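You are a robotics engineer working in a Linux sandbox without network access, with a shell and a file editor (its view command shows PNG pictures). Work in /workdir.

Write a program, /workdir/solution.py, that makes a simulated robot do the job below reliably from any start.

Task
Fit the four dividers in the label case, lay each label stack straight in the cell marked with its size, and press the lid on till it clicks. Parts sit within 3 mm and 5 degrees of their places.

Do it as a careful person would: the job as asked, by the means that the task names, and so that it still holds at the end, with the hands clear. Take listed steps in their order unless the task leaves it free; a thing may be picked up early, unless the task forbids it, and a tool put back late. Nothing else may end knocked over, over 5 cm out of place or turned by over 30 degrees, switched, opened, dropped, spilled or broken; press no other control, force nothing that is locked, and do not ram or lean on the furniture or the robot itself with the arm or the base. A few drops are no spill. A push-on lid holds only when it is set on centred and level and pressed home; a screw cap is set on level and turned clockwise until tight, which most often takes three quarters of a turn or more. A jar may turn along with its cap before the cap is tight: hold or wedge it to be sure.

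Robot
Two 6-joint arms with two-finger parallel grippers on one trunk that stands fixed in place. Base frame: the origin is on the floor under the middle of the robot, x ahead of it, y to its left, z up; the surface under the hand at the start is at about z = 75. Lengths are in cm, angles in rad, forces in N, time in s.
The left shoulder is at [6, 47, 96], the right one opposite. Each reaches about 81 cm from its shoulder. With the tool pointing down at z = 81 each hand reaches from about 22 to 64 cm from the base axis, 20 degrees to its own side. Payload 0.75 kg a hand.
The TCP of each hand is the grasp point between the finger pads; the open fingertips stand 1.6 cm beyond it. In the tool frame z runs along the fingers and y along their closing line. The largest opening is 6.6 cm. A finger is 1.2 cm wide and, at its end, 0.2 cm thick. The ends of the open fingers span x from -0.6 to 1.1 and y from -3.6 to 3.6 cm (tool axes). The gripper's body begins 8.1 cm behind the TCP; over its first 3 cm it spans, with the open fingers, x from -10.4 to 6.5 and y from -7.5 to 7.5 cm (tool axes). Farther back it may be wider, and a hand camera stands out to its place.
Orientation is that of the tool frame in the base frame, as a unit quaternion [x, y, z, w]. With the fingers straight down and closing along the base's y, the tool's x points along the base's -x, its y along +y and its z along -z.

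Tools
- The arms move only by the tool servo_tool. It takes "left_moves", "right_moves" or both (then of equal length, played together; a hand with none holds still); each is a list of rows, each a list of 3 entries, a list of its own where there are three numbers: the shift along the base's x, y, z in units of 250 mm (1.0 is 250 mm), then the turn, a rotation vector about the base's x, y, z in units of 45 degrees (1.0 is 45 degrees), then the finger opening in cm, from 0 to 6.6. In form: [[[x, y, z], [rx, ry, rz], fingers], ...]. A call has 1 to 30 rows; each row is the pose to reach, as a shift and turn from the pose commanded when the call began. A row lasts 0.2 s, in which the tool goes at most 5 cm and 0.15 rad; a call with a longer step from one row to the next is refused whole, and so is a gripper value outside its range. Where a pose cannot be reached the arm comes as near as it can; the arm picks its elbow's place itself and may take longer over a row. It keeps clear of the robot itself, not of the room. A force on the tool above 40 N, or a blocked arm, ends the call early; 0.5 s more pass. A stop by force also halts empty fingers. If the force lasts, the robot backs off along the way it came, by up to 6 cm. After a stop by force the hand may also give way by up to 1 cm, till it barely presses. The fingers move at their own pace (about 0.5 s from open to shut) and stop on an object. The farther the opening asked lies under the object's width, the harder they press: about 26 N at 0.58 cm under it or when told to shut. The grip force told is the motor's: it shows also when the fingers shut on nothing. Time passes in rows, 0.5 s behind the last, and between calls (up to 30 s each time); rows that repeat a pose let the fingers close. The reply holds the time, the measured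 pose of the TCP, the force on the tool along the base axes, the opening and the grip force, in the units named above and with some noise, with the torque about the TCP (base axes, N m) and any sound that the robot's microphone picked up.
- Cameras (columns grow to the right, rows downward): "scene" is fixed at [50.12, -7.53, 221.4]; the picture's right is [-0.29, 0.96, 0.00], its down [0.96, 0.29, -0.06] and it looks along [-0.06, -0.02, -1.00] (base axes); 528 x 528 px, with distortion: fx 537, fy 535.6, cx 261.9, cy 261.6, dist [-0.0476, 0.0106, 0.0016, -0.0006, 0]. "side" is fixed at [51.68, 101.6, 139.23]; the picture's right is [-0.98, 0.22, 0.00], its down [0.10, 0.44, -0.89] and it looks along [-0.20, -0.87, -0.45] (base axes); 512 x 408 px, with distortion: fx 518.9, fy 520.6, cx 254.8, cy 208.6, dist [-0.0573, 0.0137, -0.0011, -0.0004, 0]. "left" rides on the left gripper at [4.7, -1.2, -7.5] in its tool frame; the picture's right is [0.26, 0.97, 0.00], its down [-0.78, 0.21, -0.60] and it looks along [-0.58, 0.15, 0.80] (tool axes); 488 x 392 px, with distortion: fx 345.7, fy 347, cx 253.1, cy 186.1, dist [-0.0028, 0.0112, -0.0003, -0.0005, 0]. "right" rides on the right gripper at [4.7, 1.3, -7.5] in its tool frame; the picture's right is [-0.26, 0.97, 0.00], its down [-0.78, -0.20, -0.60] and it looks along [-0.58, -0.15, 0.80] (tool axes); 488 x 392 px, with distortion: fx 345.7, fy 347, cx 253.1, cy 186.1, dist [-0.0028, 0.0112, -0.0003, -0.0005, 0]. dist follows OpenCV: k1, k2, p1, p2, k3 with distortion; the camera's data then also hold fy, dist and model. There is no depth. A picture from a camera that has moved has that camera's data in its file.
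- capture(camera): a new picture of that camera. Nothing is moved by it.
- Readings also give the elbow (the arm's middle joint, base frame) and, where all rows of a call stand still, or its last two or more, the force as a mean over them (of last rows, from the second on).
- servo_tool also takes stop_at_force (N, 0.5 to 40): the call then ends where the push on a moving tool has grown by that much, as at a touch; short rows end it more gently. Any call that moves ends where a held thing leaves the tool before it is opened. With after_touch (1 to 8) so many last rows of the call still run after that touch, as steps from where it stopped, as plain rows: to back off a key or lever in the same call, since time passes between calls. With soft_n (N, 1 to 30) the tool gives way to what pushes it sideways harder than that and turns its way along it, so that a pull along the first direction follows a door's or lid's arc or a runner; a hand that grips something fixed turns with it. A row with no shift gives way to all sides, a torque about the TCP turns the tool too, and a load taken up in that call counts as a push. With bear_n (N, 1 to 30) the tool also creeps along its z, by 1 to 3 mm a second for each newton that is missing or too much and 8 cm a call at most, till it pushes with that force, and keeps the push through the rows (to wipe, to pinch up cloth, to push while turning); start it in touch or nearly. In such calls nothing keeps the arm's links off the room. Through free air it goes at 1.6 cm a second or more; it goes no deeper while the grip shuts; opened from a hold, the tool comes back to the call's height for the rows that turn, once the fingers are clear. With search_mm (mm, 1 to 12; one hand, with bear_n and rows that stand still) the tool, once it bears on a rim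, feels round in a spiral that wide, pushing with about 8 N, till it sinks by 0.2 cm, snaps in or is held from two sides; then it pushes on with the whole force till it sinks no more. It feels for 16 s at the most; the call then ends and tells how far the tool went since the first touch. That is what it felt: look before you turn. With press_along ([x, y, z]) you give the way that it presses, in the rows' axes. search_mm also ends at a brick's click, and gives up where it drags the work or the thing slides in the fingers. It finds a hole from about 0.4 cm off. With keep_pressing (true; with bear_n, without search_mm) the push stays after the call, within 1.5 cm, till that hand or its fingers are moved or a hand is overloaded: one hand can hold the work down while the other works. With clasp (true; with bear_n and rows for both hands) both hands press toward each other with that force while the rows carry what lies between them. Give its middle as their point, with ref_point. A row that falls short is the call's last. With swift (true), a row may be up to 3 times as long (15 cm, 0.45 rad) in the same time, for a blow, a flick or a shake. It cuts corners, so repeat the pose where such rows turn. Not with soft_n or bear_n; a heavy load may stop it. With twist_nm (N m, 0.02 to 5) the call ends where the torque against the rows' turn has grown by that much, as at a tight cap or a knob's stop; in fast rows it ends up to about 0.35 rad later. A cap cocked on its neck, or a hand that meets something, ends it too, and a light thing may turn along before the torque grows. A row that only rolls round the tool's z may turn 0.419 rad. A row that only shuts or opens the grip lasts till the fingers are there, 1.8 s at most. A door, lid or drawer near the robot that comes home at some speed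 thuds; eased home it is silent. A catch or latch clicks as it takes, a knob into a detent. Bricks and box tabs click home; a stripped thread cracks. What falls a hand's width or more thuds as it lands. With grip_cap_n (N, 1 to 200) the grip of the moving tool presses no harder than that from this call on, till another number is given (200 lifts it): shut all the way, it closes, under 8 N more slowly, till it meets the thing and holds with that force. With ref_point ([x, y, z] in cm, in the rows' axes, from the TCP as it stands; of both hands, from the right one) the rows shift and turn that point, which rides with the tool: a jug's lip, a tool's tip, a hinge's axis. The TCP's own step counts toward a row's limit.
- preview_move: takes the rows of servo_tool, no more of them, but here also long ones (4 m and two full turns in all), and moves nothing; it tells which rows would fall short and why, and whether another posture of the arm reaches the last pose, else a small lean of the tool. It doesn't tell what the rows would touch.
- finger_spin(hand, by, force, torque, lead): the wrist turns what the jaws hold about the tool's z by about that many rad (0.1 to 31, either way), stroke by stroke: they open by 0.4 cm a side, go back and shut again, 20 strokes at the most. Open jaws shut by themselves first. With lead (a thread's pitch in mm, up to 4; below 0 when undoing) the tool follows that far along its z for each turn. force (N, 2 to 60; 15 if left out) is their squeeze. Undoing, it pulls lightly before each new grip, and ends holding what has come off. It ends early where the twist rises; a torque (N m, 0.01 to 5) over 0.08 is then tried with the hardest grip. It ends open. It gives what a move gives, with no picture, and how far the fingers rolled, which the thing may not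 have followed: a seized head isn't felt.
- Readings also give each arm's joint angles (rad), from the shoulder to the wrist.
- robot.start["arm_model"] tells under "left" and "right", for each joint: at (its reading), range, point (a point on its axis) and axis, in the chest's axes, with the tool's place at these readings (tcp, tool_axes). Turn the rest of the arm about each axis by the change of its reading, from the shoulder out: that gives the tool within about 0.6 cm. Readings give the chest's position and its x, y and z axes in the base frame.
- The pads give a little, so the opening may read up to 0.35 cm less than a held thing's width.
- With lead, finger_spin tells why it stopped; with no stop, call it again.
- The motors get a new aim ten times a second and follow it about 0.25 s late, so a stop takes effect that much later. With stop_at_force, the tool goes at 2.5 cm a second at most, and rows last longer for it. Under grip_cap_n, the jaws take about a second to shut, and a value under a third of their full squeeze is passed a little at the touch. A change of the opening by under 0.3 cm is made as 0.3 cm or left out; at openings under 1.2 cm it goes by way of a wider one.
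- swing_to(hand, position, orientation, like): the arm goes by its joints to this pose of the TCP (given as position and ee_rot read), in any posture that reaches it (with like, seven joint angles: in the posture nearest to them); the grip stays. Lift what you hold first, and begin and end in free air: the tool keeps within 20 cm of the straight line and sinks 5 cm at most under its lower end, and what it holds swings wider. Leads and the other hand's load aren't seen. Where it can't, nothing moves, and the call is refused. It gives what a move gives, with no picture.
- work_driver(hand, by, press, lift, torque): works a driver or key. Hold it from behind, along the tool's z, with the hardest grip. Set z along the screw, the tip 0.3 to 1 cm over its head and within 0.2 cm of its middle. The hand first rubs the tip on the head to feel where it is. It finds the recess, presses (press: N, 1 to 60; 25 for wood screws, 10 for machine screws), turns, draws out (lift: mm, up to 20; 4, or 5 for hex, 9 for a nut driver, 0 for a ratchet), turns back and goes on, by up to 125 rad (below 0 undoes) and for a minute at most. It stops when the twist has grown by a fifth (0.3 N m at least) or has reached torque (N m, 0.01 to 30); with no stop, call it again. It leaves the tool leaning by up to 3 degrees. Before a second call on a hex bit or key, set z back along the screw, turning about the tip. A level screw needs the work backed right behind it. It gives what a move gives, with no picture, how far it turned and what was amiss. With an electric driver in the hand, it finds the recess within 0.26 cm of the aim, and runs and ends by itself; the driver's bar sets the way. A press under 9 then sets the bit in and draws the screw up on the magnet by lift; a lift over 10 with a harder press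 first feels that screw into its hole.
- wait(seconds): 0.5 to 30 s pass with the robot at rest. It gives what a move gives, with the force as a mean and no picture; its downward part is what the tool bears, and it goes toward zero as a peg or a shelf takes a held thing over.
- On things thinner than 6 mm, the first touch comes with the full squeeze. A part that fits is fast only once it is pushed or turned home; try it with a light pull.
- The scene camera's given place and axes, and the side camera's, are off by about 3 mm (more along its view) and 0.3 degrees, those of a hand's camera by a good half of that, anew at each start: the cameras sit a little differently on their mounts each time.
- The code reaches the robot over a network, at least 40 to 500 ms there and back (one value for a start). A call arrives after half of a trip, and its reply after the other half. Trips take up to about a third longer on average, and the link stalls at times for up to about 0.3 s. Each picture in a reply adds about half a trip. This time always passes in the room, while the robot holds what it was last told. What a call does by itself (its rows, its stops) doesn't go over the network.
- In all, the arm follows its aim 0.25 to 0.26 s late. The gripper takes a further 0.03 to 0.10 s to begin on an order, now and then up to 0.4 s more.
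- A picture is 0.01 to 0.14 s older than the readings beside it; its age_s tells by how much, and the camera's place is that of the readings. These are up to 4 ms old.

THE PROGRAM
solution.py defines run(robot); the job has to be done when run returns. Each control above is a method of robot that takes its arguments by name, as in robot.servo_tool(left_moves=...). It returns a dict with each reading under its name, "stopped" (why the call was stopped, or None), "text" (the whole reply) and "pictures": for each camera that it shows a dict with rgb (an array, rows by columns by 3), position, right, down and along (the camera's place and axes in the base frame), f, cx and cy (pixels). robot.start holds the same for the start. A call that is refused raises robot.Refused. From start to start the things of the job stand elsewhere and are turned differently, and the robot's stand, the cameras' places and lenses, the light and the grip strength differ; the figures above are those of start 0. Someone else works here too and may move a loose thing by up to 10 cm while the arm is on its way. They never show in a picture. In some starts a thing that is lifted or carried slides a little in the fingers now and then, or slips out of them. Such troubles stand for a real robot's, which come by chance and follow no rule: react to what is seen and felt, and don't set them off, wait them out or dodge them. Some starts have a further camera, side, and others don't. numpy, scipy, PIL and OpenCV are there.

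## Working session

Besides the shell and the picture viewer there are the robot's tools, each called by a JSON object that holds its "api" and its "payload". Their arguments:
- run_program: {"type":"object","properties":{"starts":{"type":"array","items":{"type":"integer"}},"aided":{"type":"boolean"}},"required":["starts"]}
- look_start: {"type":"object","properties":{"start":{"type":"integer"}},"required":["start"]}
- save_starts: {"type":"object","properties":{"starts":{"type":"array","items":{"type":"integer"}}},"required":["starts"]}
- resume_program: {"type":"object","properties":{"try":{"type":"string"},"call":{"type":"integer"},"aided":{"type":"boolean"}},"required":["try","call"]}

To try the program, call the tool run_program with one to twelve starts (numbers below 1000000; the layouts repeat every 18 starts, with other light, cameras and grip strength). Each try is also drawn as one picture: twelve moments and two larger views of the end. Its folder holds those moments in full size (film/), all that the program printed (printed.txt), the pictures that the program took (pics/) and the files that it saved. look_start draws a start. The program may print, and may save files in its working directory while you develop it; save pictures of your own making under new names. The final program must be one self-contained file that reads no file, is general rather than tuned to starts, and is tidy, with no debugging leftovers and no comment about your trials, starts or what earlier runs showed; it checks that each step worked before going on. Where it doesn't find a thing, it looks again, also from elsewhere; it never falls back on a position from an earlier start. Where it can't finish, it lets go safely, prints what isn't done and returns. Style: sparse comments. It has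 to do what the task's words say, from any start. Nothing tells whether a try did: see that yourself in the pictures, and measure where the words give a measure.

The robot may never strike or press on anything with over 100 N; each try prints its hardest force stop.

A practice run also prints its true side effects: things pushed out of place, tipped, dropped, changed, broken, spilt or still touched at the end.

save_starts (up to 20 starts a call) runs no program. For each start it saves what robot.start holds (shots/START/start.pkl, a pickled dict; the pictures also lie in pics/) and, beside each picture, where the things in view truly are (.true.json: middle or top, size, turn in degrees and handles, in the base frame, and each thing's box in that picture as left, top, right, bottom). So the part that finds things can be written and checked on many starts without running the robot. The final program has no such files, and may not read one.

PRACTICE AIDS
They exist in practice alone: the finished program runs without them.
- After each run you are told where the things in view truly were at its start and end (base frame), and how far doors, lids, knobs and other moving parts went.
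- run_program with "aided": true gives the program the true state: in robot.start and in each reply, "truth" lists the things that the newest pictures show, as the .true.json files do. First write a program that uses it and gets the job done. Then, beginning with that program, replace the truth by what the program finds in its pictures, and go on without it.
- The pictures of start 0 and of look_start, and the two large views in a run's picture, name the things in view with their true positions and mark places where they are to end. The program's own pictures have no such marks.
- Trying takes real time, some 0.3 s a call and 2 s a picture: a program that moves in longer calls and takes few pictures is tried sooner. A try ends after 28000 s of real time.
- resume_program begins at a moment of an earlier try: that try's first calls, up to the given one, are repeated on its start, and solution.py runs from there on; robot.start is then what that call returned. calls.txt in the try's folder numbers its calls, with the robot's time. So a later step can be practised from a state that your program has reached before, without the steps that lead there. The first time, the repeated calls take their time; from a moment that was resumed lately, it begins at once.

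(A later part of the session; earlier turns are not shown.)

{"api": "run_program", "payload": {"starts": [2,6,10,13], "aided": true}}

```text
start 2: the program ran to its end; ended at 98 s after 103 calls; force stops 0; side effects: none; picture: runs/004_start2/film.png
truly, at the start (base frame, cm): label case middle [36.3, -11.4, 76.5], turned -91.0 degrees; long divider middle [33.3, -27.2, 76.4], turned 4.0 degrees; short divider middle [33.6, -30.7, 76.4], turned 4.0 degrees; long divider middle [33.9, -34.2, 76.4], turned 4.0 degrees; short divider middle [34.2, -37.7, 76.4], turned 4.0 degrees; label stack middle [34.9, 5.5, 76.5], turned -88.0 degrees; label stack middle [29.5, 22.0, 76.5], turned -95.0 degrees; label stack middle [41.4, 13.6, 76.5], turned -94.0 degrees; label stack middle [28.8, 5.9, 76.5], turned -99.0 degrees; label stack middle [41.7, 21.7, 76.5], turned -85.0 degrees; label stack middle [41.0, 5.3, 76.5], turned -96.0 degrees; label stack middle [35.6, 21.8, 76.5], turned -86.0 degrees; label stack middle [29.2, 13.8, 76.5], turned -88.0 degrees; label stack middle [35.3, 13.7, 76.5], turned -93.0 degrees; case lid middle [35.2, -51.3, 77.0], turned -86.0 degrees; label stack tray middle [35.3, 13.7, 75.6], turned -92.0 degrees
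truly, at the end (base frame, cm): label case middle [36.3, -11.4, 76.5], turned -91.0 degrees; long divider middle [33.3, -27.2, 76.4], turned 4.0 degrees; short divider middle [33.6, -30.7, 76.4], turned 4.0 degrees; long divider middle [33.9, -34.2, 76.4], turned 4.0 degrees; short divider middle [34.2, -37.7, 76.4], turned 4.0 degrees; label stack middle [34.9, 5.5, 76.5], turned -88.0 degrees; label stack middle [29.5, 22.0, 76.5], turned -95.0 degrees; label stack middle [41.4, 13.6, 76.5], turned -94.0 degrees; label stack middle [28.8, 5.9, 76.5], turned -99.0 degrees; label stack middle [41.7, 21.7, 76.5], turned -85.0 degrees; label stack middle [41.0, 5.3, 76.5], turned -96.0 degrees; label stack middle [35.6, 21.8, 76.5], turned -86.0 degrees; label stack middle [29.2, 13.8, 76.5], turned -88.0 degrees; label stack middle [35.3, 13.7, 76.5], turned -93.0 degrees; case lid middle [35.2, -51.3, 77.0], turned -86.0 degrees; label stack tray middle [35.3, 13.7, 75.6], turned -92.0 degrees
82. ] err [-0.29 -0.24 -0.06] [-1.46 -0.06 -0.36] [1.6, 0.5, -0.3] None 47.7 1.98
right [ 36.3 -11.4  82.1] err [-0.3  -0.25 -0.16] [-1.46 -0.06 -0.36] [1.0, 1.7, -0.2] None 49.0 1.99
right [ 36.3 -11.4  82.2] err [-0.3  -0.27 -0.27] [-1.54  0.02 -0.33] [0.1, 0.6, -0.3] None 50.2 2.05
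right [ 36.3 -11.4  82.3] err [-0.3  -0.3  -0.38] [-1.56  0.09 -0.57] [0.5, 0.8, -1.3] None 51.5 2.26
right [ 36.3 -11.4  82.2] err [-0.3  -0.3  -0.28] [-1.56  0.09 -0.57] [1.0, 0.2, -2.1] None 52.7 1.99
right [ 36.3 -11.4  82.1] err [-0.3  -0.28 -0.16] [-1.54  0.07 -0.49] [1.3, 0.6, -0.7] None 53.9 2.19
right [ 36.3 -11.4  82. ] err [-0.3  -0.26 -0.04] [-1.38  0.07 -0.49] [0.8, 0.5, -0.5] None 55.2 2.25
right [ 36.3 -11.4  81.9] err [-0.28 -0.23  0.08] [-1.31 -0.06 -0.36] [1.0, -0.1, 0.5] None 56.4 2.97
right [ 36.3 -11.4  82. ] err [-0.28 -0.22 -0.02] [-1.21 -0.11 -0.46] [0.7, 0.0, 0.7] None 57.7 2.49
right [ 33.3 -15.4  90. ] err [-0.36 -0.57 -0.83] [-2.03  0.73 -0.  ] [1.0, 0.0, -2.6] None 59.9 4.31
right [ 33.3 -15.4  90. ] err [-0.37 -0.35 -0.45] [-0.31  1.36 -0.33] [0.3, -1.4, -2.0] None 64.2 9.55
right [ 34.3 -15.4  84. ] err [-0.12 -0.02  0.49] [ 0.16  1.3  -0.08] [0.8, 1.0, 1.7] None 66.4 5.33
right [ 38.3 -11.4  84. ] err [-0.14 -0.35 -0.13] [-1.87  1.4  -1.45] [1.8, 2.2, -0.7] None 70.0 6.97
right [ 35 -35  95] err [0.05 0.02 0.1 ] [0.16 1.78 0.16] [3.0, 2.1, -1.1] None 73.7 6.59
left [35 15 95] err [ 0.12  0.14 -0.51] [2.13 0.56 0.16] [3.7, -2.1, -0.1] None 77.0 6.44
left [31.3 -7.4 84. ] err [-0.4   0.52 -0.09] [2.15 0.07 0.23] [-2.3, 5.5, 0.9] None 79.7 6.08
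left [31.3 -7.4 84. ] err [-0.42  0.46 -0.06] [1.87 0.1  0.05] [-1.7, 2.9, 0.7] None 81.8 3.47
left [31.3 -7.4 84. ] err [-0.36  0.49 -0.15] [2.13 0.15 0.46] [-1.9, 3.8, 1.8] None 84.0 3.98
left [35.27 13.7  90.  ] err [-0.07  0.19 -0.38] [1.9  0.74 0.45] [3.2, -2.9, -1.7] None 86.4 4.34
left [35.27 13.7  81.5 ] err [0.01 0.1  0.53] [ 1.13 -0.34  0.53] [1.2, -0.5, 2.5] None 88.3 3.3
left [29.27  5.7  81.5 ] err [-0.44  0.45  0.06] [1.54 0.17 0.28] [-2.5, 3.1, 1.0] None 90.1 3.1
left [29.27 21.7  81.5 ] err [-0.18  0.08  0.09] [1.64 0.33 0.49] [2.9, -2.7, -4.1] None 92.2 3.86
left [41.27 21.7  81.5 ] err [-0.39  0.1   0.18] [1.31 0.1  0.31] [-3.4, 1.1, 1.8] None 94.0 3.53
left [40.27  6.7  81.5 ] err [-0.51  0.25  0.03] [1.62 0.41 0.21] [-3.6, 3.4, 1.8] None 96.1 3.56
left [35.27 13.7  90.  ] err [ 0.01 -0.07 -0.6 ] [1.64 0.43 0.29] [4.7, -3.2, -2.3] None 98.1 4.07
real 1798407074.2021248 1798407329.7950466

start 6: the program ran to its end; ended at 97 s after 103 calls; force stops 0; side effects: none; picture: runs/004_start6/film.png
truly, at the start (base frame, cm): label case middle [41.8, -1.1, 76.5], turned -91.0 degrees; long divider middle [46.5, -17.1, 76.4], turned -3.0 degrees; short divider middle [46.3, -20.6, 76.4], turned -3.0 degrees; long divider middle [46.1, -24.1, 76.4], turned -3.0 degrees; short divider middle [45.9, -27.6, 76.4], turned -3.0 degrees; label stack middle [42.9, 16.0, 76.5], turned -91.0 degrees; label stack middle [38.3, 32.8, 76.5], turned -98.0 degrees; label stack middle [49.7, 23.8, 76.5], turned -97.0 degrees; label stack middle [36.8, 16.7, 76.5], turned -101.0 degrees; label stack middle [50.5, 31.9, 76.5], turned -88.0 degrees; label stack middle [49.0, 15.5, 76.5], turned -99.0 degrees; label stack middle [44.4, 32.3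, 76.5], turned -88.0 degrees; label stack middle [37.6, 24.6, 76.5], turned -90.0 degrees; label stack middle [43.6, 24.2, 76.5], turned -95.0 degrees; case lid middle [45.1, -41.2, 77.0], turned -93.0 degrees; label stack tray middle [43.6, 24.2, 75.6], turned -95.0 degrees
truly, at the end (base frame, cm): label case middle [38.8, -1.3, 76.5], turned -91.0 degrees; long divider middle [46.5, -17.1, 76.4], turned -3.0 degrees; short divider middle [46.3, -20.6, 76.4], turned -3.0 degrees; long divider middle [46.1, -24.1, 76.4], turned -3.0 degrees; short divider middle [45.9, -27.6, 76.4], turned -3.0 degrees; label stack middle [42.9, 16.0, 76.5], turned -91.0 degrees; label stack middle [38.3, 32.8, 76.5], turned -98.0 degrees; label stack middle [49.7, 23.8, 76.5], turned -97.0 degrees; label stack middle [36.8, 16.7, 76.5], turned -101.0 degrees; label stack middle [50.5, 31.9, 76.5], turned -88.0 degrees; label stack middle [49.0, 15.5, 76.5], turned -99.0 degrees; label stack middle [44.4, 32.3, 76.5], turned -88.0 degrees; label stack middle [37.6, 24.6, 76.5], turned -90.0 degrees; label stack middle [43.6, 24.2, 76.5], turned -95.0 degrees; case lid middle [45.1, -41.2, 77.0], turned -93.0 degrees; label stack tray middle [43.6, 24.2, 75.6], turned -95.0 degrees
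 [41.8 -1.1 82. ] err [-0.41 -0.34 -0.18] [-1.62  0.1  -0.31] [2.6, 2.8, -0.6] None 47.9 1.59
right [41.8 -1.1 82.1] err [-0.42 -0.35 -0.29] [-1.72  0.04 -0.41] [0.7, -0.1, 0.0] None 49.0 2.02
right [41.8 -1.1 82.2] err [-0.42 -0.35 -0.39] [-1.72  0.04 -0.41] [0.1, 0.4, 0.6] None 50.3 2.54
right [41.8 -1.1 82.3] err [-0.43 -0.37 -0.49] [-1.64  0.17 -0.54] [0.2, 1.4, -0.7] None 51.5 2.04
right [41.8 -1.1 82.2] err [-0.43 -0.37 -0.38] [-1.64  0.17 -0.54] [1.1, 1.6, -0.6] None 52.7 2.45
right [41.8 -1.1 82.1] err [-0.43 -0.37 -0.28] [-1.64  0.17 -0.54] [0.2, 1.6, -1.1] None 53.9 1.97
right [41.8 -1.1 82. ] err [-0.43 -0.36 -0.17] [-1.64  0.17 -0.54] [-1.1, -0.5, -0.1] None 55.1 2.15
right [41.8 -1.1 81.9] err [-0.42 -0.35 -0.06] [-1.64  0.17 -0.54] [-1.2, -0.9, 0.1] None 56.3 2.32
right [41.8 -1.1 82. ] err [-0.42 -0.34 -0.16] [-1.64  0.17 -0.54] [-1.6, -1.0, -0.3] None 57.5 2.21
right [38.8 -5.1 90. ] err [-0.46 -0.42 -0.02] [-1.62 -0.16  0.08] [-4.7, -4.9, -1.1] None 59.7 4.76
right [38.8 -5.1 90. ] err [-0.27 -0.35 -0.05] [ 0.24  1.22 -0.08] [-1.4, -1.7, -0.3] None 64.0 9.24
right [39.8 -5.1 84. ] err [-0.25 -0.21  0.26] [-0.16  1.78  0.  ] [-3.1, -3.4, 1.4] None 66.2 5.28
right [43.8 -1.1 84. ] err [-0.18 -0.51 -1.25] [-2.82  2.09 -0.99] [4.8, 7.7, -2.1] None 69.7 6.24
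right [ 35 -35  95] err [ 0.16 -0.12  0.37] [0.   1.94 0.49] [4.6, 1.6, -1.0] None 73.3 6.69
left [35 15 95] err [ 0.05  0.1  -0.47] [2.15 1.2  0.05] [3.5, -2.3, -0.1] None 76.6 5.73
left [36.8  2.9 84. ] err [-0.47  0.18 -0.16] [ 2.05  0.39 -0.12] [-2.2, 2.6, 1.7] None 79.0 5.09
left [36.8  2.9 84. ] err [-0.45  0.14 -0.14] [1.87 0.46 0.11] [-3.0, 2.5, 1.1] None 81.0 3.4
left [36.8  2.9 84. ] err [-0.44  0.03 -0.1 ] [1.8  0.54 0.09] [-2.9, 3.1, 0.3] None 83.1 3.22
left [43.64 24.2  90.  ] err [-0.29  0.21 -1.  ] [1.62 1.68 0.49] [2.3, -1.2, -2.9] None 85.5 4.31
left [43.64 24.2  81.5 ] err [0.06 0.11 0.26] [1.21 0.3  0.16] [0.5, -0.1, 1.3] None 87.3 3.27
left [37.64 16.2  81.5 ] err [-0.25  0.27 -0.44] [ 1.97  1.13 -0.19] [4.2, -1.7, -2.4] None 89.1 3.23
left [37.64 32.2  81.5 ] err [-0.14  0.29  0.02] [1.28 1.15 0.4 ] [2.9, -0.7, -3.1] None 91.3 3.54
left [49.64 32.2  81.5 ] err [-0.6   0.18  0.27] [ 1.23  0.59 -0.02] [-3.9, 0.2, 0.8] None 93.1 3.24
left [48.64 17.2  81.5 ] err [-0.62  0.01  0.19] [ 1.54  0.9  -0.11] [-4.2, 1.7, 1.9] None 95.2 4.18
left [43.64 24.2  90.  ] err [ 0.01 -0.04 -0.34] [1.54 1.31 0.1 ] [4.7, -1.4, -1.2] None 97.2 3.58
real 1798407072.4989815 1798407323.7075915

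start 10: the program ran to its end; ended at 108 s after 97 calls; force stops 0; side effects: none; picture: runs/004_start10/film.png
truly, at the start (base frame, cm): label case middle [45.4, -16.1, 76.5], turned -89.0 degrees; long divider middle [46.1, -32.0, 76.4], turned -1.0 degrees; short divider middle [46.1, -35.5, 76.4], turned -1.0 degrees; long divider middle [46.0, -39.0, 76.4], turned -1.0 degrees; short divider middle [45.9, -42.5, 76.4], turned -1.0 degrees; label stack middle [41.7, 1.7, 76.5], turned -86.0 degrees; label stack middle [35.7, 18.1, 76.5], turned -93.0 degrees; label stack middle [47.8, 10.1, 76.5], turned -92.0 degrees; label stack middle [35.6, 1.9, 76.5], turned -97.0 degrees; label stack middle [47.9, 18.2, 76.5], turned -83.0 degrees; label stack middle [47.8, 1.8, 76.5], turned -94.0 degrees; label stack middle [41.8, 18.1, 76.5], turned -84.0 degrees; label stack middle [35.6, 9.8, 76.5], turned -86.0 degrees; label stack middle [41.7, 10.0, 76.5], turned -90.0 degrees; case lid middle [45.6, -56.1, 77.0], turned -91.0 degrees; label stack tray middle [41.7, 10.0, 75.6], turned -90.0 degrees
truly, at the end (base frame, cm): label case middle [45.4, -16.1, 76.5], turned -89.0 degrees; long divider middle [46.1, -32.0, 76.4], turned -1.0 degrees; short divider middle [46.1, -35.5, 76.4], turned -1.0 degrees; long divider middle [46.0, -39.0, 76.4], turned -1.0 degrees; short divider middle [45.9, -42.5, 76.4], turned -1.0 degrees; label stack middle [41.7, 1.7, 76.5], turned -86.0 degrees; label stack middle [35.7, 18.1, 76.5], turned -93.0 degrees; label stack middle [47.8, 10.1, 76.5], turned -92.0 degrees; label stack middle [35.6, 1.9, 76.5], turned -97.0 degrees; label stack middle [47.9, 18.2, 76.5], turned -83.0 degrees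; label stack middle [47.8, 1.8, 76.5], turned -94.0 degrees; label stack middle [41.8, 18.1, 76.5], turned -84.0 degrees; label stack middle [35.6, 9.8, 76.5], turned -86.0 degrees; label stack middle [41.7, 10.0, 76.5], turned -90.0 degrees; case lid middle [45.6, -56.1, 77.0], turned -91.0 degrees; label stack tray middle [41.7, 10.0, 75.6], turned -90.0 degrees
0.04 -0.68] [-1.8   1.15 -0.4 ] [3.2, 1.8, -2.7] None 55.6 2.39
right [ 45.4 -16.2  82. ] err [-0.33 -0.05 -0.67] [-1.8   0.99 -0.45] [3.6, 1.9, -2.0] None 57.2 2.73
right [ 45.4 -16.1  82. ] err [-0.34 -0.16 -0.66] [-1.8   0.94 -0.3 ] [3.5, 1.7, -2.4] None 58.8 2.83
right [ 45.4 -16.1  82.1] err [-0.34 -0.16 -0.74] [-1.69  1.05 -0.35] [3.2, 0.6, -1.4] None 60.4 2.65
right [ 45.4 -16.1  82.2] err [-0.35 -0.17 -0.82] [-1.64  0.99 -0.45] [2.7, 1.7, -3.2] None 62.0 2.91
right [ 45.4 -16.1  82.3] err [-0.36 -0.16 -0.91] [-1.8   1.15 -0.4 ] [3.3, 2.0, -3.3] None 63.6 3.29
right [ 45.4 -16.1  82.2] err [-0.37 -0.16 -0.78] [-1.8   1.15 -0.4 ] [2.9, 0.8, -2.5] None 65.2 2.8
right [ 45.4 -16.1  82.1] err [-0.36 -0.18 -0.65] [-1.8   0.99 -0.45] [3.3, -0.1, -2.0] None 66.7 2.52
right [ 45.4 -16.1  82. ] err [-0.36 -0.17 -0.52] [-1.72  1.07 -0.43] [1.4, 0.7, -0.3] None 68.3 2.48
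right [ 45.4 -16.1  81.9] err [-0.37 -0.15 -0.36] [-1.64  0.94 -0.3 ] [1.7, 1.2, -0.6] None 70.0 2.62
right [ 45.4 -16.1  82. ] err [-0.37 -0.15 -0.46] [-1.56  0.87 -0.32] [2.1, 1.5, -1.4] None 71.7 2.65
right [ 42.4 -20.1  90. ] err [-0.33 -0.25 -0.95] [-2.03  1.22 -0.  ] [0.5, -0.2, -2.2] None 74.2 4.38
right [ 42.4 -20.1  90. ] err [-0.3  -0.1  -0.74] [-0.25  1.51 -0.08] [-0.1, 0.4, -2.3] None 78.7 8.93
right [ 43.4 -20.1  84. ] err [-0.17 -0.01  0.33] [0.32 1.3  0.  ] [-2.3, -0.5, 1.5] None 81.0 4.19
right [ 47.4 -16.1  84. ] err [-0.2  -0.4  -0.96] [-1.87  2.57 -0.98] [4.9, 4.9, -2.2] None 84.9 6.87
right [ 35 -35  95] err [0.19 0.19 0.08] [0.57 1.7  0.16] [3.7, 3.0, -1.2] None 88.9 7.0
left [35 15 95] err [-0.11  0.   -0.36] [ 2.13  0.31 -0.1 ] [4.1, -3.5, -0.7] None 92.4 7.24
skip left [ 40.4 -12.1  84. ]
skip left [ 40.4 -12.1  84. ]
skip left [ 40.4 -12.1  84. ]
left [41.73  9.97 90.  ] err [-0.37  0.48 -0.18] [1.54 0.27 0.59] [-4.5, 2.9, 1.3] None 94.1 3.22
left [41.73  9.97 81.5 ] err [-0.05  0.19  0.44] [ 0.97 -0.39  0.38] [0.8, 0.2, 1.4] None 96.3 3.24
left [35.73  1.97 81.5 ] err [-0.58  0.46 -0.11] [1.72 0.1  0.05] [-2.8, 4.4, 1.1] None 98.5 3.85
left [35.73 17.97 81.5 ] err [-0.2   0.05 -0.36] [1.72 0.4  0.47] [4.1, -2.4, -3.2] None 100.9 4.06
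left [47.73 17.97 81.5 ] err [-0.61  0.3   0.08] [1.21 0.04 0.41] [-5.3, 1.8, 0.7] None 103.1 3.72
left [46.73  2.97 81.5 ] err [-0.53  0.33 -0.22] [1.54 0.02 0.33] [-5.8, 3.6, 0.6] None 105.5 4.37
left [41.73  9.97 90.  ] err [-0.23  0.   -0.82] [1.72 0.61 0.57] [5.1, -3.3, -2.0] None 107.9 4.33
real 1798407073.7814717 1798407338.271956

start 13: the program ran to its end; ended at 114 s after 103 calls; force stops 0; side effects: none; picture: runs/004_start13/film.png
truly, at the start (base frame, cm): label case middle [37.9, -6.8, 76.5], turned -96.0 degrees; long divider middle [37.6, -23.0, 76.4], turned 2.0 degrees; short divider middle [37.7, -26.5, 76.4], turned 2.0 degrees; long divider middle [37.8, -30.0, 76.4], turned 2.0 degrees; short divider middle [37.9, -33.5, 76.4], turned 2.0 degrees; label stack middle [37.2, 11.7, 76.5], turned -85.0 degrees; label stack middle [30.9, 28.0, 76.5], turned -92.0 degrees; label stack middle [43.2, 20.2, 76.5], turned -91.0 degrees; label stack middle [31.1, 11.8, 76.5], turned -96.0 degrees; label stack middle [43.1, 28.3, 76.5], turned -82.0 degrees; label stack middle [43.3, 11.9, 76.5], turned -93.0 degrees; label stack middle [37.0, 28.1, 76.5], turned -83.0 degrees; label stack middle [31.0, 19.7, 76.5], turned -84.0 degrees; label stack middle [37.1, 20.0, 76.5], turned -89.0 degrees; case lid middle [38.4, -47.1, 77.0], turned -88.0 degrees; label stack tray middle [37.1, 20.0, 75.6], turned -89.0 degrees
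truly, at the end (base frame, cm): label case middle [37.9, -6.8, 76.5], turned -96.0 degrees; long divider middle [37.6, -23.0, 76.4], turned 2.0 degrees; short divider middle [37.7, -26.5, 76.4], turned 2.0 degrees; long divider middle [37.8, -30.0, 76.4], turned 2.0 degrees; short divider middle [37.9, -33.5, 76.4], turned 2.0 degrees; label stack middle [37.2, 11.7, 76.5], turned -85.0 degrees; label stack middle [30.9, 28.0, 76.5], turned -92.0 degrees; label stack middle [43.2, 20.2, 76.5], turned -91.0 degrees; label stack middle [31.1, 11.8, 76.5], turned -96.0 degrees; label stack middle [43.1, 28.3, 76.5], turned -82.0 degrees; label stack middle [43.3, 11.9, 76.5], turned -93.0 degrees; label stack middle [37.0, 28.1, 76.5], turned -83.0 degrees; label stack middle [31.0, 19.7, 76.5], turned -84.0 degrees; label stack middle [37.1, 20.0, 76.5], turned -89.0 degrees; case lid middle [38.4, -47.1, 77.0], turned -88.0 degrees; label stack tray middle [37.1, 20.0, 75.6], turned -89.0 degrees
ght [37.9 -6.8 82. ] err [-0.32 -0.1  -0.05] [-1.62 -0.06 -0.36] [2.0, 0.5, -0.3] None 56.3 2.85
right [37.9 -6.8 82.1] err [-0.32 -0.11 -0.15] [-1.62 -0.06 -0.36] [-0.5, -0.3, 0.0] None 58.0 3.15
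right [37.9 -6.8 82.2] err [-0.33 -0.18 -0.26] [-1.87  0.04 -0.41] [0.2, 0.5, -0.7] None 59.7 2.61
right [37.9 -6.8 82.3] err [-0.34 -0.19 -0.35] [-1.87  0.04 -0.41] [1.3, 0.8, -2.5] None 61.2 2.8
right [37.9 -6.8 82.2] err [-0.34 -0.2  -0.24] [-1.87  0.04 -0.41] [0.7, 0.9, -1.1] None 62.8 2.78
right [37.9 -6.8 82.1] err [-0.34 -0.19 -0.12] [-1.9   0.02 -0.33] [2.2, 0.9, 0.2] None 64.5 2.91
right [37.9 -6.8 82. ] err [-0.34 -0.18 -0.01] [-1.8   0.12 -0.39] [0.4, 0.4, 0.7] None 66.2 2.77
right [37.9 -6.8 81.9] err [-0.35 -0.17  0.08] [-1.72 -0.   -0.26] [0.6, 0.4, 0.5] None 68.0 2.97
right [37.9 -6.8 82. ] err [-0.35 -0.18 -0.03] [-1.72  0.04 -0.41] [0.0, -0.5, 0.0] None 69.6 2.11
right [ 34.9 -10.8  90. ] err [-0.44 -0.6  -1.  ] [-2.51  0.41 -0.  ] [0.4, 0.6, -3.0] None 72.1 4.28
right [ 34.9 -10.8  90. ] err [-0.36 -0.26 -0.61] [-0.59  1.12  0.03] [1.5, 1.7, -2.2] None 76.5 8.46
right [ 35.9 -10.8  84. ] err [-0.19 -0.06  0.56] [0.16 1.3  0.16] [-1.5, -0.4, 1.7] None 78.8 5.18
right [39.9 -6.8 84. ] err [-0.02 -0.35 -0.35] [-1.98  1.76 -1.01] [2.1, 3.3, -1.3] None 82.8 7.14
right [ 35 -35  95] err [0.06 0.19 0.17] [0.   1.94 0.65] [4.7, 1.6, 0.6] None 86.7 7.27
left [35 15 95] err [0.1  0.09 0.35] [ 1.38 -0.39  0.12] [1.5, -1.3, 1.8] None 90.1 6.7
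left [32.9 -2.8 84. ] err [-0.44  0.44 -0.49] [1.82 0.36 0.06] [-2.6, 3.0, 1.1] None 92.9 5.76
left [32.9 -2.8 84. ] err [-0.32  0.34 -0.39] [1.72 0.1  0.05] [-3.1, 5.0, 0.9] None 95.2 3.71
left [32.9 -2.8 84. ] err [-0.3   0.31 -0.38] [1.72 0.1  0.05] [-1.9, 2.4, 1.5] None 97.7 3.93
left [37.1  19.97 90.  ] err [-0.05 -0.07 -0.42] [1.54 0.74 0.45] [4.0, -2.1, -3.1] None 100.4 4.63
left [37.1  19.97 81.5 ] err [ 0.05 -0.18  0.37] [ 1.13 -0.13  0.13] [0.4, -0.6, 2.2] None 102.5 3.72
left [31.1  11.97 81.5 ] err [-0.4   0.1  -0.23] [ 1.87  0.41 -0.04] [3.1, -2.0, -2.0] None 104.7 3.68
left [31.1  27.97 81.5 ] err [-0.1  -0.18  0.2 ] [1.28 0.48 0.44] [3.0, -1.8, -2.5] None 107.0 4.12
left [43.1  27.97 81.5 ] err [-0.51  0.43  0.25] [1.13 0.28 0.34] [-4.3, 1.1, 1.7] None 109.2 3.58
left [42.1  12.97 81.5 ] err [-0.84  0.27 -0.04] [ 1.46  0.67 -0.04] [-3.0, 2.6, 1.6] None 111.6 3.67
left [37.1  19.97 90.  ] err [ 0.11  0.06 -0.32] [1.46 0.56 0.16] [3.8, -2.5, -2.1] None 113.9 4.02
real 1798407074.3695097 1798407355.8769593
```

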